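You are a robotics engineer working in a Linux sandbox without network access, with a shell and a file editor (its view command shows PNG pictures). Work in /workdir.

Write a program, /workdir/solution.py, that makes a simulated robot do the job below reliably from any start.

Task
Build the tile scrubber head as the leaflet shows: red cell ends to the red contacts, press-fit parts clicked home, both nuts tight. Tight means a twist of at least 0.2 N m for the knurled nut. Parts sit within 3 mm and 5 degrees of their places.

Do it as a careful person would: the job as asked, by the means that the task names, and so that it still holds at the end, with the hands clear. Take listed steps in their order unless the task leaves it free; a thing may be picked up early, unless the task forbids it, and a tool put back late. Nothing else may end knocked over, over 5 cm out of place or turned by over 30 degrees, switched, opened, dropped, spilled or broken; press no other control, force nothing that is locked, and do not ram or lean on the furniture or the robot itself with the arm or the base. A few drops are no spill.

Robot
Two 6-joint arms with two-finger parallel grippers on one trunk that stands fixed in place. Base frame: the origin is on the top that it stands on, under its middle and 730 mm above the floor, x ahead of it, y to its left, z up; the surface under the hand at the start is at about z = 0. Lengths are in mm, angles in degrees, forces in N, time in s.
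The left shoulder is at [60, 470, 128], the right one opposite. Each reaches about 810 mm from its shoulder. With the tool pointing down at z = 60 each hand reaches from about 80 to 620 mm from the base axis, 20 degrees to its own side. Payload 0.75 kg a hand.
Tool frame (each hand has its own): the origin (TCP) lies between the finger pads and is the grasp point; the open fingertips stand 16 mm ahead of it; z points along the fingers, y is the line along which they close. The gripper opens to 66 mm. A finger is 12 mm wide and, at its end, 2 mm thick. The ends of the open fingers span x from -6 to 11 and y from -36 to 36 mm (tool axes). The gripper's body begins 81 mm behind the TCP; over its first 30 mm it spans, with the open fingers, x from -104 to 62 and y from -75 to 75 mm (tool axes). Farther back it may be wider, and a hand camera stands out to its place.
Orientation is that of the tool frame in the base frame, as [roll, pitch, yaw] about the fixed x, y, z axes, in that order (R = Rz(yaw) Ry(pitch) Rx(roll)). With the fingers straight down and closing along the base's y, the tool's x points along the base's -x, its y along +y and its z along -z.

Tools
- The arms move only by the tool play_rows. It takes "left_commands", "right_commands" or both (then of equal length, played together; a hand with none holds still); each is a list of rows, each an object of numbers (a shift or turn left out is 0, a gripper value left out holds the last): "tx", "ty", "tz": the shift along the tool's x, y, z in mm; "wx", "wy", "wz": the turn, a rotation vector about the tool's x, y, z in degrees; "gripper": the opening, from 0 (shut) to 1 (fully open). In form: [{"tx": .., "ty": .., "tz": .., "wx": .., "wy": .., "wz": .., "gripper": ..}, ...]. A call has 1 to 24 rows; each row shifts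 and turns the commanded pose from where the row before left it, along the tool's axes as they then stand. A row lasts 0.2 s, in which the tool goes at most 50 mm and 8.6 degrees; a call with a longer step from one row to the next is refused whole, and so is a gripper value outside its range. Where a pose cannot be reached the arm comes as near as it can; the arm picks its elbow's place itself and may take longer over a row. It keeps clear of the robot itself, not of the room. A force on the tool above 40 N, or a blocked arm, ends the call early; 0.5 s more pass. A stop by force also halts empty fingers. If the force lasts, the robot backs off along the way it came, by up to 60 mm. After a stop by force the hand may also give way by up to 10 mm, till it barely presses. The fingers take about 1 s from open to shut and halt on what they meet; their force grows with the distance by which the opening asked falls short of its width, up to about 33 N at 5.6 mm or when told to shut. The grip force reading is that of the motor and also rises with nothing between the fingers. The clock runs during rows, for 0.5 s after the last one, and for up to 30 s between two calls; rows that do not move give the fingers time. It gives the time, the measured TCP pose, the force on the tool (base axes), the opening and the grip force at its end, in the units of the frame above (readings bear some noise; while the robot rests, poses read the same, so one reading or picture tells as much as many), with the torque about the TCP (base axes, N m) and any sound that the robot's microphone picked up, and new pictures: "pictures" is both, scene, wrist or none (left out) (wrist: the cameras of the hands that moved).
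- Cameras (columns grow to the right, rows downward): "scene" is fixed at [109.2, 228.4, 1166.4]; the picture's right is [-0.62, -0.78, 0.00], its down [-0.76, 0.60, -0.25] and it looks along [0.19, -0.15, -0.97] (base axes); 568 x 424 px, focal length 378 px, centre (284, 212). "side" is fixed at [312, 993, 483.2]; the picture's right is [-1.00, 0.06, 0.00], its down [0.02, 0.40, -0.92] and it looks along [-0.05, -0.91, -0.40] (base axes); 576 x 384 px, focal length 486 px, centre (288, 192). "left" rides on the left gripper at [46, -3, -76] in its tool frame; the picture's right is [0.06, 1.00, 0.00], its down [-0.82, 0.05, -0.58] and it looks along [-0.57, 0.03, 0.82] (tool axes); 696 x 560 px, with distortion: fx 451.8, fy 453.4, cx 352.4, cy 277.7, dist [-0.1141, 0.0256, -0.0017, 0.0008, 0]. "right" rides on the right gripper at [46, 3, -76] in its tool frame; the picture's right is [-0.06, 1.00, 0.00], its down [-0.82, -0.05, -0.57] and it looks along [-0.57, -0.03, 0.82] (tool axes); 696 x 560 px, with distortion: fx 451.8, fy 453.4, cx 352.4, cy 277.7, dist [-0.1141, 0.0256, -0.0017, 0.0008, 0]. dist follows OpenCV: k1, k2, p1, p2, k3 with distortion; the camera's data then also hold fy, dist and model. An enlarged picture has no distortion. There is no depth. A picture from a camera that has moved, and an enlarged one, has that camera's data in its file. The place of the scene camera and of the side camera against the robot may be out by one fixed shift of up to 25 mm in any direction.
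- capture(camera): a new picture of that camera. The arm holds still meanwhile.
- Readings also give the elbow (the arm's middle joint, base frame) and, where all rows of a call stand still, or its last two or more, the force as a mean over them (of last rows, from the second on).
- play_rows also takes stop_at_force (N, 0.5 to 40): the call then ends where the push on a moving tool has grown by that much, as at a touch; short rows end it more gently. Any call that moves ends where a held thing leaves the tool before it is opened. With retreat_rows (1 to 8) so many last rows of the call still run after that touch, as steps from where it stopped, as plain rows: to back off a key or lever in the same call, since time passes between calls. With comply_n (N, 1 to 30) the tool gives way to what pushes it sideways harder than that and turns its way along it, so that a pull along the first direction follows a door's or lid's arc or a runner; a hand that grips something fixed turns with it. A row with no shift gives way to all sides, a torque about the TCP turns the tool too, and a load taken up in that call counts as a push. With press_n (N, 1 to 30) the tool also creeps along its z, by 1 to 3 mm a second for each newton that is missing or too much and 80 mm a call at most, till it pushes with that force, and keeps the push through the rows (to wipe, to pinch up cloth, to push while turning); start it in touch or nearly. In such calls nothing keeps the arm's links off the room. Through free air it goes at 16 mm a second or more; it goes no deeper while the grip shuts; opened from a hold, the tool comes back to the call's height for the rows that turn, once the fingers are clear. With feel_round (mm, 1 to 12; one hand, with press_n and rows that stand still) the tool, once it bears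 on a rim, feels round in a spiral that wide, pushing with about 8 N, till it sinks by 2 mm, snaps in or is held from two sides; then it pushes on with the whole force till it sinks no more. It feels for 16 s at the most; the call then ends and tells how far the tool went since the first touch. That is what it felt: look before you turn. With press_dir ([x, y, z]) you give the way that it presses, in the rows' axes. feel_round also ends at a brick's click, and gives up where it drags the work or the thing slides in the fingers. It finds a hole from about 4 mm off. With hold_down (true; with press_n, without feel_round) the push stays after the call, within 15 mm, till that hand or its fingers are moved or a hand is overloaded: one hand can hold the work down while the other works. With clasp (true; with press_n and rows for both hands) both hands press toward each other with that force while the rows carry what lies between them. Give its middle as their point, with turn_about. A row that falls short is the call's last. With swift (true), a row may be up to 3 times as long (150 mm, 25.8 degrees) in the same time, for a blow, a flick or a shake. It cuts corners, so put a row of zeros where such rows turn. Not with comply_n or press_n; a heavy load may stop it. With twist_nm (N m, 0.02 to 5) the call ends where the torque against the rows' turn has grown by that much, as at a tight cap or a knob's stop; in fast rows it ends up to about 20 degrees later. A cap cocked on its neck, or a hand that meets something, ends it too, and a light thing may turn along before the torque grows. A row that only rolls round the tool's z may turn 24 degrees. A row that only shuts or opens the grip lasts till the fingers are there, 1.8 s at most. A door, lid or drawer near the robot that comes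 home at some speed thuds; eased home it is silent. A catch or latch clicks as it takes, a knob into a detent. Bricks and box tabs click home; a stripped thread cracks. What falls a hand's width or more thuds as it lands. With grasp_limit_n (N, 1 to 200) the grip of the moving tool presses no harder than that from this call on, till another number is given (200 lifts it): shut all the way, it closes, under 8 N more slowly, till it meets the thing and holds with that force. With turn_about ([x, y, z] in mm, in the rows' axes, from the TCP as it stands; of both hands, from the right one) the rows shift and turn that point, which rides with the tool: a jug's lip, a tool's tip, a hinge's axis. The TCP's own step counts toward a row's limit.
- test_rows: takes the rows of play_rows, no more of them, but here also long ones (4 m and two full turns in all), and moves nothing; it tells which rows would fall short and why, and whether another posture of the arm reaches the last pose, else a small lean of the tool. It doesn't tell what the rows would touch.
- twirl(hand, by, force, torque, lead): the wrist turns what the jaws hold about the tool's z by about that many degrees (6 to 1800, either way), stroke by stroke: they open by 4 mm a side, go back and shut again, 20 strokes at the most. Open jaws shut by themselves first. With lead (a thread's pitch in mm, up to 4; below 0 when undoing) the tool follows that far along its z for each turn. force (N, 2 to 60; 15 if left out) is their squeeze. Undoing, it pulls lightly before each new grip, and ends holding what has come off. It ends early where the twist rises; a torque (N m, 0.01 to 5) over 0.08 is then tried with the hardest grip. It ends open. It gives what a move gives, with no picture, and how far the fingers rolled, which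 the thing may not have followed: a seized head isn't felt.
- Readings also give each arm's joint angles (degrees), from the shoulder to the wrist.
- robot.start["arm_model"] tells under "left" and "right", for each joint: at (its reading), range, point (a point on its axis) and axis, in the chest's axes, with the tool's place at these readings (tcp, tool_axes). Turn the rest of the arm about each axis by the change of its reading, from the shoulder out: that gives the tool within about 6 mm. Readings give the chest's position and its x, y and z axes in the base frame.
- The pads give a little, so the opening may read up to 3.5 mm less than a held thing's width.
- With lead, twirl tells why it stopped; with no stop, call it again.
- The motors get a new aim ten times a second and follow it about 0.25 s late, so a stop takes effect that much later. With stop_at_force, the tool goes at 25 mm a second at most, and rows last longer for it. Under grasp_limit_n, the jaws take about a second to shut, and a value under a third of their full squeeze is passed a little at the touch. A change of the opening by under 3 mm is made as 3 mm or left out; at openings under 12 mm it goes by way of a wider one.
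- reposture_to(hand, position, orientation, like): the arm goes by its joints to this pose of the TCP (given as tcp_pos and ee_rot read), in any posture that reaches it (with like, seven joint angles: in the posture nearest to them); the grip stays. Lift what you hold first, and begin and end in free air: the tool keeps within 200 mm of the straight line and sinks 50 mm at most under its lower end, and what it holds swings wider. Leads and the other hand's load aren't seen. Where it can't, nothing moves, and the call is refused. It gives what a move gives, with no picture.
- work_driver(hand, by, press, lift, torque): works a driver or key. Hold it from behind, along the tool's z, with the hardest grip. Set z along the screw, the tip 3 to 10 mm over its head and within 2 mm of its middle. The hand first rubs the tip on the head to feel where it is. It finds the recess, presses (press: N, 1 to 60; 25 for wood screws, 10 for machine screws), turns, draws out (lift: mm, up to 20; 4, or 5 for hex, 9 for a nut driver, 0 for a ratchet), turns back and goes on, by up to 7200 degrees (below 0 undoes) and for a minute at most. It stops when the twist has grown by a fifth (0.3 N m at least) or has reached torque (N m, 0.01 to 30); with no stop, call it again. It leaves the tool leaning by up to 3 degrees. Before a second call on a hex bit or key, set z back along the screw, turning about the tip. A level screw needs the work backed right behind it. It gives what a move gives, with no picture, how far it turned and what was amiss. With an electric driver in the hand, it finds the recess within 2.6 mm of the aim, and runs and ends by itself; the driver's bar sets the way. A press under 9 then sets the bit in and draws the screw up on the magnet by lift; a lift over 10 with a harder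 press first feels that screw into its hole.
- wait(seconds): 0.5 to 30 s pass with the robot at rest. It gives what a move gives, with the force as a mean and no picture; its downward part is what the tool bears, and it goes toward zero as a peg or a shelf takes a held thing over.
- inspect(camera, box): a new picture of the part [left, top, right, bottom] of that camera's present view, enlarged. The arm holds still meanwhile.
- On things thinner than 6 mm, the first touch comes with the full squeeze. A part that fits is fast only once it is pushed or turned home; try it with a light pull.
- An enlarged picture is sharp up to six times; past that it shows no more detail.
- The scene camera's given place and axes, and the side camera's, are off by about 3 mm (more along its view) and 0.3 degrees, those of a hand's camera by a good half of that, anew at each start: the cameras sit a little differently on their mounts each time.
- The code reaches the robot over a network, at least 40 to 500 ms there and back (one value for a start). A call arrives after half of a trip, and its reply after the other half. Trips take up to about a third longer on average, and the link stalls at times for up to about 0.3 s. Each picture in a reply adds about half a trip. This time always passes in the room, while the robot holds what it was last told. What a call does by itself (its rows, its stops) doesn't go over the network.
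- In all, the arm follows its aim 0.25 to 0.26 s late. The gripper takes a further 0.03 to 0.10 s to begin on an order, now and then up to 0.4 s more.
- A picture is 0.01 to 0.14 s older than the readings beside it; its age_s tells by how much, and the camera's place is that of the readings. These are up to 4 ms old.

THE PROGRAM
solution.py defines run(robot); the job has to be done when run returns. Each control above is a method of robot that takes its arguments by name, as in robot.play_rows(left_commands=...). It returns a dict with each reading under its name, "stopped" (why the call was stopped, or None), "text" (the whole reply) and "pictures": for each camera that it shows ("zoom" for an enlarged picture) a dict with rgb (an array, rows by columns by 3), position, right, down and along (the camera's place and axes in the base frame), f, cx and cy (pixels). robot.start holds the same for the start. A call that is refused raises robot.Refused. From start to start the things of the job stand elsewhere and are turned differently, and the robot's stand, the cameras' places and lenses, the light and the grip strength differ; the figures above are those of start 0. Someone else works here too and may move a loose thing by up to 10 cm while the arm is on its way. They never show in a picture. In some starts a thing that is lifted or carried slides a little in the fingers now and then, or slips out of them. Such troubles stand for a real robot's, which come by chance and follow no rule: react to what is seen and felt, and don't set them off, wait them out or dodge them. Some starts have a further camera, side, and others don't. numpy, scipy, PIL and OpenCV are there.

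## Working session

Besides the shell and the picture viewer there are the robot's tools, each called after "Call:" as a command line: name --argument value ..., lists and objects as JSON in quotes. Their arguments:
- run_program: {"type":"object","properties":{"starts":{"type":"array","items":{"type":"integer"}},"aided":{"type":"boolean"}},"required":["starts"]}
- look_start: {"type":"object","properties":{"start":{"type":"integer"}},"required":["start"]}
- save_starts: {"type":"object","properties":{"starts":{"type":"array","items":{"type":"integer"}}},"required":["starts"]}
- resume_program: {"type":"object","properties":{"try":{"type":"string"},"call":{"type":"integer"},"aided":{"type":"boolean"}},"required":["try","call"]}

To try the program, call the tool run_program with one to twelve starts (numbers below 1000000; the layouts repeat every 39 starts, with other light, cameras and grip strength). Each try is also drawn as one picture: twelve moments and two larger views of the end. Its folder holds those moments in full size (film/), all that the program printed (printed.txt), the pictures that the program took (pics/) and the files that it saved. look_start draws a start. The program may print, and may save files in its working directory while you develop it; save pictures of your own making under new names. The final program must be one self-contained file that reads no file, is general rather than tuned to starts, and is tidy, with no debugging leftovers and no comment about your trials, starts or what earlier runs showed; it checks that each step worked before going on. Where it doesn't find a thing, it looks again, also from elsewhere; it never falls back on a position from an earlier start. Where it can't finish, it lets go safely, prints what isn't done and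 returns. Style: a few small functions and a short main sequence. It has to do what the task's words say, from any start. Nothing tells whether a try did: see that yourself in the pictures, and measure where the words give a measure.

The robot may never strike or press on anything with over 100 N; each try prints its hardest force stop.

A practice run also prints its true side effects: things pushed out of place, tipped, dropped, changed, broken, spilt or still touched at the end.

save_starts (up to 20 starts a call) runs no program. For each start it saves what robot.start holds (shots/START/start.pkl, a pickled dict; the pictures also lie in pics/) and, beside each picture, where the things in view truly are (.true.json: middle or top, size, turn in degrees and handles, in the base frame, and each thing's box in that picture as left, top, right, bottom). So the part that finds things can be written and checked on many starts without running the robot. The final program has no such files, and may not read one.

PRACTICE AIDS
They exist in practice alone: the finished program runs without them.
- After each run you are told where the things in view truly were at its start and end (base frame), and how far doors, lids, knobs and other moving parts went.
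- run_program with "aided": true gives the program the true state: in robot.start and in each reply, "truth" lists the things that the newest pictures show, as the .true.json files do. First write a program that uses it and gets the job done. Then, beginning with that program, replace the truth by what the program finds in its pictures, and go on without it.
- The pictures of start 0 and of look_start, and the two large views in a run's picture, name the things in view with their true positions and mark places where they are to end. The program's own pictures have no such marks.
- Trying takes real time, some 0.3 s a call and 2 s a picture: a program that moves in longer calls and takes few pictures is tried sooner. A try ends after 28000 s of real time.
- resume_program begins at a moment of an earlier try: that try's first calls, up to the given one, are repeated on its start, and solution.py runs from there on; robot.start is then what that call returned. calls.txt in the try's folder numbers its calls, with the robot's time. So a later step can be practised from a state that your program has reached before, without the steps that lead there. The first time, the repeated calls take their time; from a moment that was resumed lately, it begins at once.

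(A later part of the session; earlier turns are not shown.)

View /workdir/tmp/a.png

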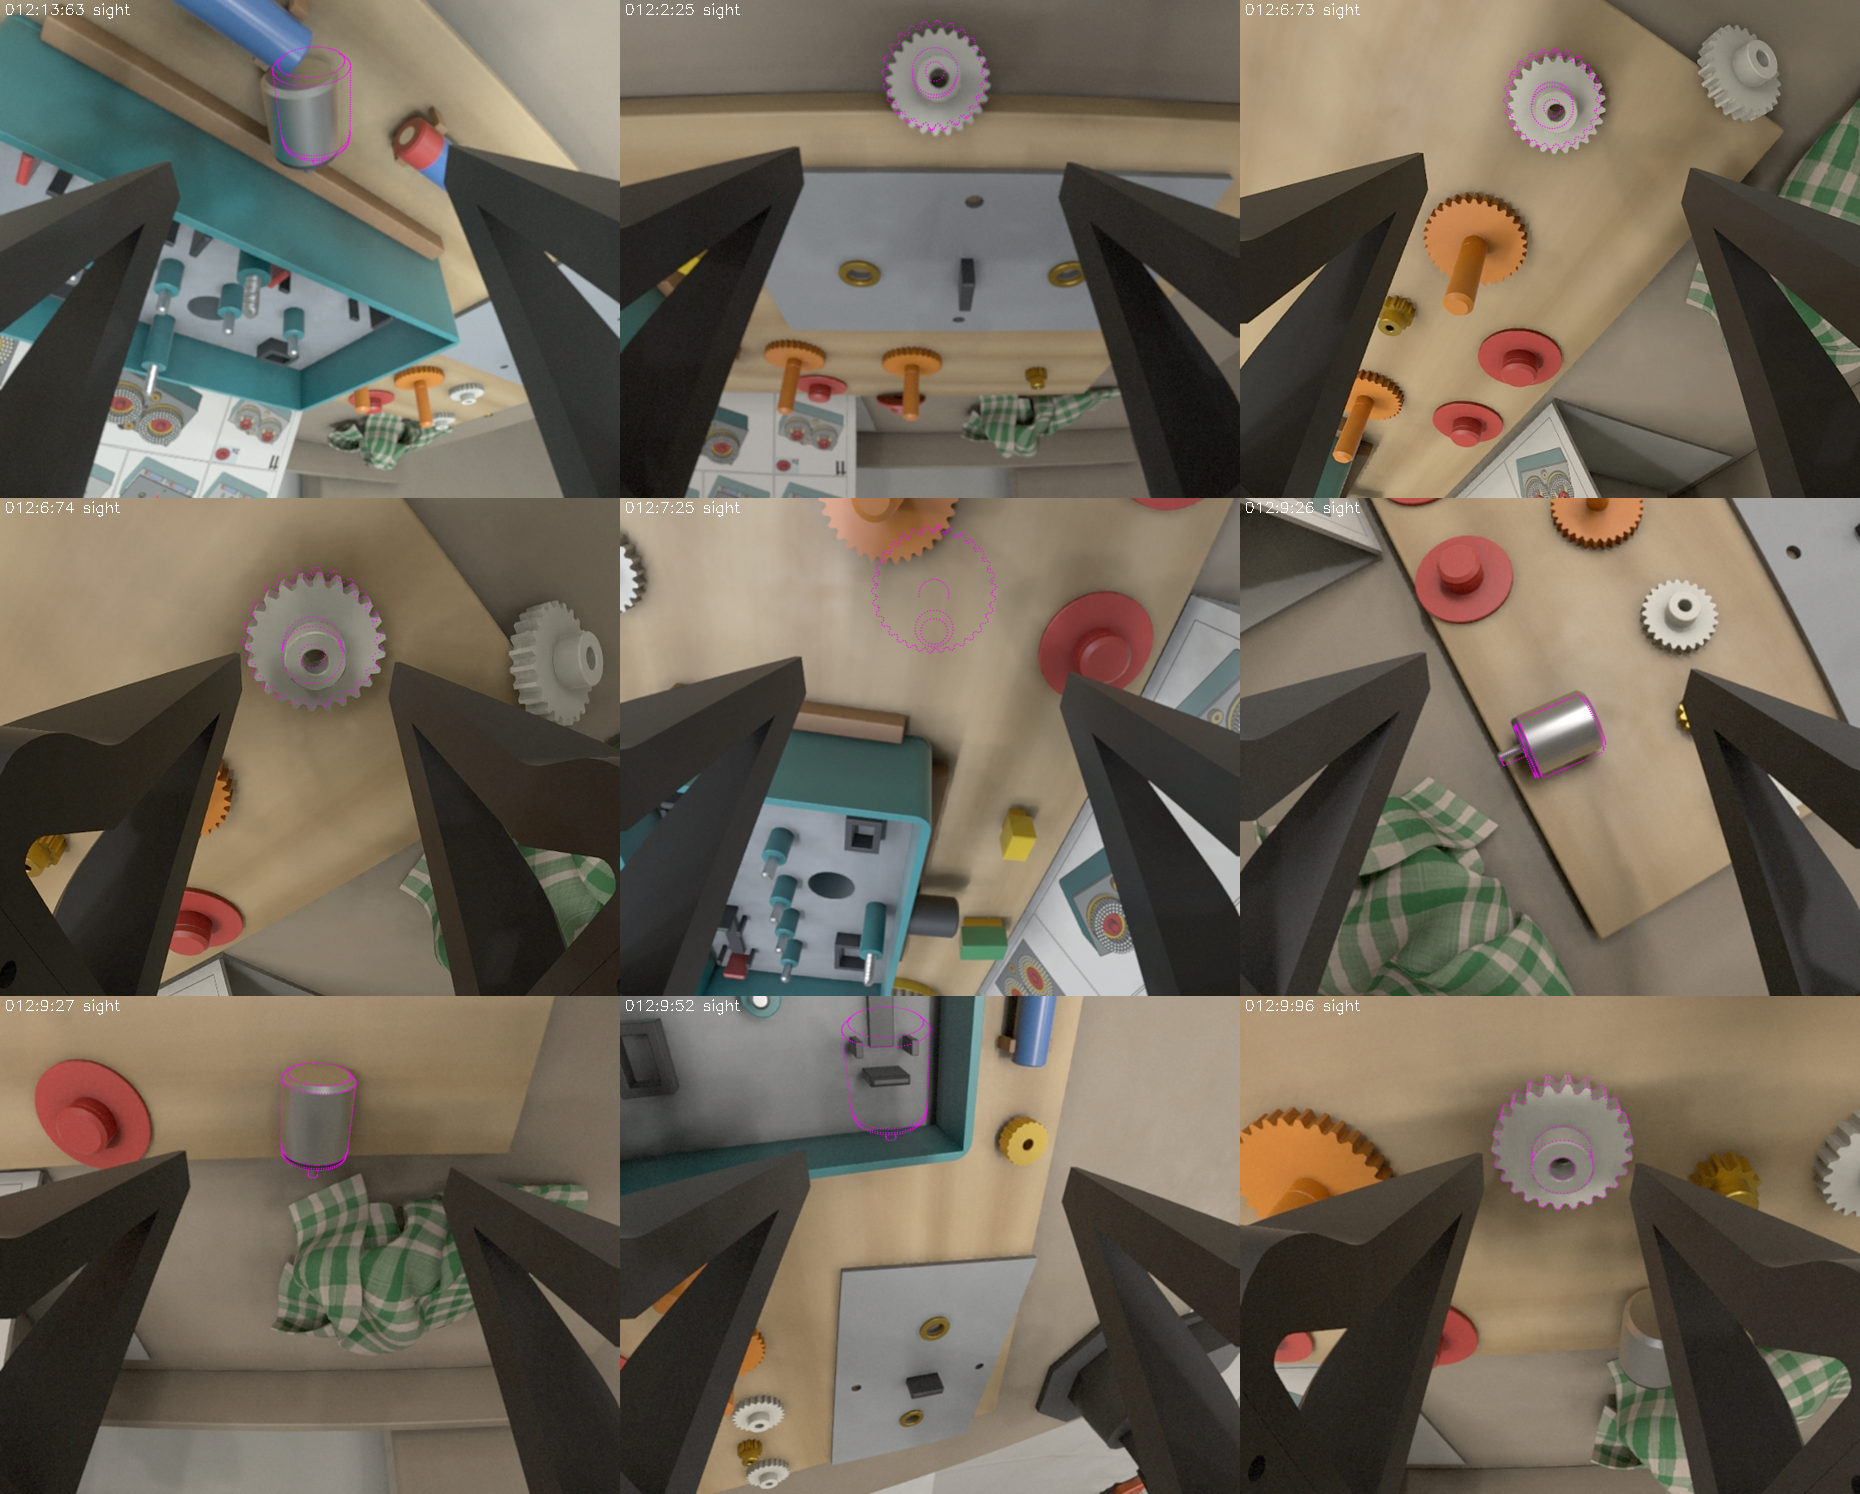

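```bash
cd /workdir && f(){ sed -n "$2" runs/012_start$1/trace.txt | grep -v "register True" | cut -c1-175; echo; }; f 3 '8,142p'
```

```text
  25   59.5 PART fuse [44.  78.  27.5] cpu 13
  26   65.2   sight fuse True T m1.19 s0.64 tilt 90 [134.3 -19.8   6.9] moved [-0.5  3.8 -0.1] arm [-0.2  0.2  1.3  0.   0.  -0. ]
  27   70.0   sight fuse True T m1.12 s0.63 tilt 90 [133.1 -19.5   6.9] moved [-1.3  0.3  0. ] arm [-0.4  0.4  0.4  0.1  0.1 -0. ]
  27   70.0  grip right w20 tooltilt 21 q [ 43.  57.  37.   5.  68. -79.]
  28   73.9   sight fuse True  m1.01 s0.61 tilt 90 [133.4 -20.4   7.1] moved [ 0.4 -0.9  0.1] arm [ 0.2 -0.4 -0.7 -0.1 -0.1  0. ]
  29   75.0   fingers 30 -> 29.3 tip [131.9 -16.1  12.8]
  31   78.1   stroke from [ 0.  -0.8  5.5] to [ 2.7 -2.8  0.6] [-0.3  0.3 -0.2]
  32   80.0   stroke from [ 2.7 -2.8  0.6] to [ 2.7 -2.8  0.7] [-0.4  0.2 -0.1]
  33   81.8   stroke from [ 2.7 -2.8  0.7] to [ 2.5 -3.5  0.5] [-0.4  0.2 -0.6]
  34   82.9   fingers 0 -> 20.8 tip [132.8 -18.6   7.8]
  35   85.2   hold s0.44 slid [ -5.   -0.8  11.7   6.5 -62.2  11.9] at [139.9 -24.3   8.5] ax [-23.1  15.6] F [-18.3 -17.3  -3. ] w18.9
  35   85.2  place STAGE tilt 0 tooltilt 34 q [ 84.  38.  78. -24.  90. 131.]
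  37   93.5   hold s0.47 slid [ -5.5  -1.2  -0.6   3.5 -27.5   5.2] at [-211.7  -65.9   -5. ] ax [-20.4  17.9] F [0.5 4.3 4. ] w18.9
  39   98.8   let go 32.9 w32.8
  43  116.8   sight fuse True T m0.95 s0.66 tilt 90 [-211.6  -55.4   -9.9] moved [ 0.4  4.6 -5.9] arm [-0.4 -0.1 -1.2  0.   0.1  0. ]
  46  130.8   sight fuse True T m0.81 s0.64 tilt 90 [-213.   -54.5   -9.8] moved [-1.4  0.9  0.1] arm [-0.7  0.8 -3.6  0.4  0.1  0. ]
  46  130.8  grip left w20 tooltilt 0 q [  76.   43.   62.   -0.   75. -138.]
  47  133.2   sight fuse True  m0.78 s0.60 tilt 90 [-214.1  -54.5  -10. ] moved [-1.   0.  -0.2] arm [-0.2  0.1  0.4  0.   0.1  0. ]
  49  136.5   stroke from [-0.6 -0.   2.2] to [-0.   0.8 -0.1] [0.2 0.  0.2]
  50  137.7   fingers 0 -> 18.9 tip [-209.4  -56.9  -12.3]
  51  139.8   hold s0.57 slid [ 0.8 -0.2 -0.3  2.6  1.4  1.2] at [-223.8  -46.8    9.1] ax [ 47.2 -32.4] F [ 0.4 -1.  -7.3] w18.9
  51  139.8  place STAGE tilt 90 tooltilt 3 q [ 77.  43.  64.  -3.  72. -11.]
  52  144.7   hold s0.59 slid [-0.1  0.1  0.6 -0.3 -0.1 -0.8] at [-212.9  -74.     0.4] ax [-0.6 57.3] F [  3.  -12.5  -2.7] w18.9
  54  149.5   let go 32.9 w32.8
  56  158.4   sight fuse True T m0.58 s0.61 tilt 90 [-210.6  -62.8  -10.1] moved [ 1.4 -2.8 -0.1] arm [ 0.4 -0.3  2.  -0.1 -0.  -0. ]
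  56  158.4  grip right w20 tooltilt 37 q [ 76.  52.  55.  -8. 111. -11.]
  57  161.2   sight fuse True  m0.59 s0.67 tilt 90 [-211.9  -61.5   -9.6] moved [-1.3  1.3  0.5] arm [-0.6 -0.4 -3.3 -0.1  0.1  0. ]
  59  164.3   fingers 0 -> 18.9 tip [-210.5  -60.   -11.8]
  60  166.4   hold s0.69 slid [ 0.6  0.  -0.6 -1.4  1.  -0.5] at [-210.   -73.4   12. ] ax [-0.2 57.3] F [-0.3  3.5 -6.8] w18.9
  60  166.4  place STAGE tilt 0 tooltilt 54 q [ 93.  20. 124. -83.  50. 136.]
  62  173.7   hold s0.70 slid [-0.  -0.1  0.3  0.3  0.7  0.1] at [-216.5  -60.1   -6.7] ax [0.9 0.4] F [ 0.  -3.7  4.1] w18.9
  64  178.2   let go 32.9 w32.8
  67  191.8   sight fuse True T m0.70 s0.78 tilt 0 [-215.8  -57.4   -4. ] moved [-3.8  2.6 -0. ] arm [-0.   0.1  0.3  0.   0.   0. ]
  67  191.8  grip left w14 tooltilt 0 q [77. 44. 60. -0. 77. 14.]
  68  194.5   sight fuse True  m0.74 s0.71 tilt 0 [-215.6  -58.6   -4.1] moved [ 0.2 -1.2 -0.1] arm [ 0.3 -0.2  1.5 -0.1 -0.1 -0. ]
  70  197.5   fingers 0 -> 12.8 tip [-215.6  -57.7   -5.1]
  71  199.6   hold s0.71 slid [-0.4  0.1  0.2 -0.2 -0.9  0.4] at [-215.4  -57.2   -1.4] ax [-0.4  0.2] F [ 0.5  1.1 -7.8] w12.8
  71  199.6  place SEAT tooltilt 1 q [ 45.  41.  57.   1.  82. 134.]
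  73  206.8   hold s0.66 slid [ 0.3 -0.1 -0.1 -0.   0.3 -0.3] at [45.6 74.5 53.7] ax [-0.9  1.8] F [-5.   4.4  2.4] w12.8
  74  208.6   stroke from [ 1.1 -3.1 11.9] to [-0.1  0.  -0.6] [ 0.4  0.  -0.1]
  74  208.6   hold s0.66 slid [ 0.1 -0.  -0.1  0.1  0.1 -0.1] at [44.7 77.6 41.3] ax [-0.5  0.2] F [-11.9  11.8  -2.1] w12.8
  74  208.6  lined up h 4.5
  75  211.1   dip 12.5 push 2 went [-0.5  0.4 -8. ]
  75  211.1   hold s0.70 slid [ 0.3  0.  -0.5  0.1  0.1 -0.1] at [44.  78.1 34.1] ax [-0.  -0.3] F [-6.9  6.8  5.6] w12.8
  76  214.9   wiggle
  76  214.9   hold s0.70 slid [-0.1 -0.   0.3  0.1 -0.1  0. ] at [44.1 78.3 33. ] ax [-0.3  0.2] F [-14.   14.7   1.9] w12.8
  77  216.7   hold s0.76 slid [ 0.1  0.  -0.2 -0.  -0.   0.1] at [44.  78.2 31.2] ax [-0.4  0.4] F [-6.   5.7  9.2] w12.8
  78  218.1   dip 1.0 push 9 went [-0.  -0.  -0.1]
  78  218.1   hold s0.76 slid [ 0.   0.  -0.1  0.1 -0.1 -0.1] at [44.  78.2 31.3] ax [-0.4  0.4] F [11.  -9.5 18.6] w12.8
  79  219.4   dip 1.0 push 15 went [-0.1 -0.  -0.2]
  79  219.4   hold s0.75 slid [ 0.  -0.  -0.  -0.   0.1 -0. ] at [44.  78.2 31.2] ax [-0.4  0.5] F [ 4.7 -4.3 17.6] w12.8
  80  220.8   dip 1.0 push 21 went [-0.4  0.2 -1.2]
  80  220.8   hold s0.75 slid [ 0.  -0.  -0.1 -0.1 -0.   0. ] at [44.  78.3 30.4] ax [-0.5  0.5] F [ 8.2 -7.6 21.1] w12.8
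  81  222.2 HEARD snap
  81  222.2   dip 1.0 push 27 went [ 0.   0.2 -3.8]
  81  222.2   hold s0.73 slid [-0.   0.   0.  -0.1 -0.1 -0. ] at [44.  78.7 26.7] ax [-0.4  0.3] F [-7.3  7.4 17. ] w12.8
  82  224.7   let go 19.8 w19.8
  82  224.7   SEATED s0.77 [ 0.1  0.4 -0.3 -0.3 -0.4  0.3]
  82  224.7 PART control module [ 44.  -55.   27.5] cpu 22
  86  241.6   sight control module True T m0.86 s0.83 tilt 0 [129.  -68.5  13. ] moved [-1.   1.4 -0. ] arm [-0.6  0.  -0.2  0.   0.2 -0. ]
  86  241.6  grip right w34 tooltilt 15 q [  44.   54.   39.  -10.   78. -131.]
  87  244.2   sight control module True  m0.93 s0.82 tilt 0 [128.9 -67.6  13. ] moved [-0.1  0.9 -0. ] arm [-0.2  0.2  0.5  0.1  0.  -0. ]
  89  247.5   stroke from [-1.9 -1.6 -3.1] to [-0.9 -0.4 -4.3] [-0.3  0.2  0.3]
  90  249.5   stroke from [-0.9 -0.4 -4.3] to [ 0.3  1.3 -0.7] [ 0.2 -0.2  0.2]
  91  250.8   fingers 0 -> 32.8 tip [130.4 -66.2  15.1]
  92  253.0   hold s0.82 slid [ 0.3  0.   0.3 -0.3  0.1  0.1] at [128.7 -65.8  17.9] ax [0.2 0.5] F [-18.4 -17.6  -5. ] w32.8
  92  253.0  place SEAT tooltilt 15 q [  51.   39.   62.  -11.   71. -122.]
  93  256.0   hold s0.75 slid [-0.3  0.  -0.2 -0.2 -0.7  0. ] at [ 46.9 -54.3  51.7] ax [-0.7 -0.9] F [3.9 4.  6.4] w32.8
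  94  257.8   stroke from [2.5 0.1 9.8] to [0.7 0.5 0. ] [-0.1  0.4  0.1]
  94  257.8   hold s0.79 slid [ 0.4  0.1 -0.1  0.1  0.8 -0. ] at [ 45.4 -54.3  42.1] ax [-0.7 -0.3] F [-10.5 -13.5  -2. ] w32.8
  94  257.8  lined up h 5.3
  95  260.3   dip 13.3 push 2 went [-1.1  0.6 -7.4]
  95  260.3   hold s0.77 slid [-0.1  0.   0.   0.1 -0.1  0. ] at [ 43.9 -54.   34.6] ax [ 0.  -0.1] F [-10.9 -12.9   4.8] w32.8
  96  263.9   wiggle
  96  263.9   hold s0.76 slid [ 0.  -0.  -0.1  0.1 -0.  -0. ] at [ 44.  -54.1  34.4] ax [-0.3 -0.4] F [12.5 16.   7.7] w32.8
  97  265.9   let go None w32.8
  98  268.4   hold s0.80 slid [ 0.1  0.  -0.   0.   0.1  0. ] at [ 43.5 -54.2  44.4] ax [-0.4 -0.4] F [15.7 20.9  1.1] w32.8
  98  268.4  lined up h 7.6
  99  271.4   dip 15.6 push 2 went [-0.2 -0.1 -9.9]
  99  271.4   hold s0.77 slid [-0.   0.  -0.  -0.1 -0.  -0. ] at [ 43.9 -54.7  34.2] ax [-0.   0.3] F [-1.  -3.2  9.7] w32.8
 100  274.9   wiggle
 100  274.9   hold s0.76 slid [-0.   0.   0.1 -0.  -0.   0. ] at [ 43.9 -54.7  33.9] ax [-0.1 -0.1] F [12.8 16.9  5.5] w32.8
 101  277.1   let go None w32.8
 102  279.8   hold s0.79 slid [ 0.1 -0.  -0.   0.1  0.1  0. ] at [ 44.4 -53.3  46.7] ax [-0.8 -1. ] F [15.  20.3  0.7] w32.8
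 102  279.8  lined up h 10.0
 103  283.1   dip 18.0 push 2 went [ -0.5  -0.4 -11.9]
 103  283.1   hold s0.74 slid [-0.1 -0.1  0.1 -0.1 -0.1  0. ] at [ 43.9 -54.   34.5] ax [0.2 0. ] F [-2.3 -1.8 11.3] w32.8
 104  286.6   wiggle
 104  286.6   hold s0.76 slid [ 0.1  0.  -0.2  0.   0.  -0.1] at [ 43.9 -54.1  34.5] ax [-0.3 -0.4] F [10.6 13.1  3.3] w32.8
 105  288.8   let go None w32.8
 105  288.8 SETBACK in enter the part does not go into its seat
 106  291.9   let go None w32.8
 107  292.9 PART control module [ 44.  -55.   27.5] cpu 24
 107  292.9  place SEAT tooltilt 15 q [  51.   39.   62.  -11.   72. -122.]
 108  294.9   hold s0.80 slid [0.  0.  0.1 0.1 0.1 0.1] at [ 45.1 -54.4  48.4] ax [-1. -1.] F [12.2 15.9  0.5] w32.8
 108  294.9  lined up h 11.6
 109  298.2   dip 19.6 push 2 went [ -1.   -0.3 -14.9]
 109  298.2   hold s0.77 slid [-0.1 -0.   0.  -0.  -0.2 -0. ] at [ 43.9 -55.3  33.2] ax [0.3 0.2] F [ -9.7 -12.2   4.8] w32.8
 110  300.2   hold s0.76 slid [-0.   0.   0.  -0.  -0.  -0.1] at [ 43.9 -54.8  30.4] ax [-0.2  0.3] F [ 8.  10.9 16.4] w32.8
 111  301.8   dip 1.0 push 9 went [-0.1  0.1  0. ]
 111  301.8   hold s0.77 slid [-0.  0. -0. -0. -0. -0.] at [ 43.9 -54.9  30.4] ax [-0.2  0.3] F [ 9.9 12.6 16.7] w32.8
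 112  303.2   dip 1.0 push 15 went [-0.2  0.1  0. ]
 112  303.2   hold s0.75 slid [-0.  -0.   0.1 -0.2 -0.  -0.1] at [ 43.9 -54.8  30.3] ax [-0.3  0.7] F [ -6.9 -10.4   9.9] w32.8
 113  304.6 HEARD snap
 113  304.6   dip 1.0 push 21 went [-0.3 -0.3 -3.6]
 113  304.6   hold s0.73 slid [-0.   0.  -0.1 -0.1 -0.1  0. ] at [ 43.8 -55.4  26.5] ax [-0.   1.2] F [ 3.7  2.1 16.3] w32.8
 114  307.1   let go 39.8 w39.8
 114  307.1   SEATED s0.77 [-0.  -0.5 -0.8 -1.  -0.3 -0.5]
```

```bash
cd /workdir; ls; wc -l src/*.py dev/*.py | head -50
```

```text
dev
pics
runs
shots
solution.py
src
start0
tmp
   121 src/a_geom.py
   140 src/b_shape.py
   212 src/c_view.py
   153 src/d_parts.py
   164 src/e_find.py
   305 src/f_arm.py
   131 src/g_plan.py
   270 src/h_bench.py
   245 src/i_work.py
    37 src/z_main.py
    33 dev/base0.py
    57 dev/base1.py
    12 dev/build.py
    38 dev/colours.py
    36 dev/ev.py
    55 dev/exp1.py
    56 dev/exp2.py
    37 dev/exp3.py
    12 dev/exp4.py
    58 dev/fake.py
    37 dev/fitlib.py
    85 dev/hooks.py
    38 dev/housing.py
    16 dev/lib.py
    87 dev/parts.py
    21 dev/tsurvey.py
  2456 total
```

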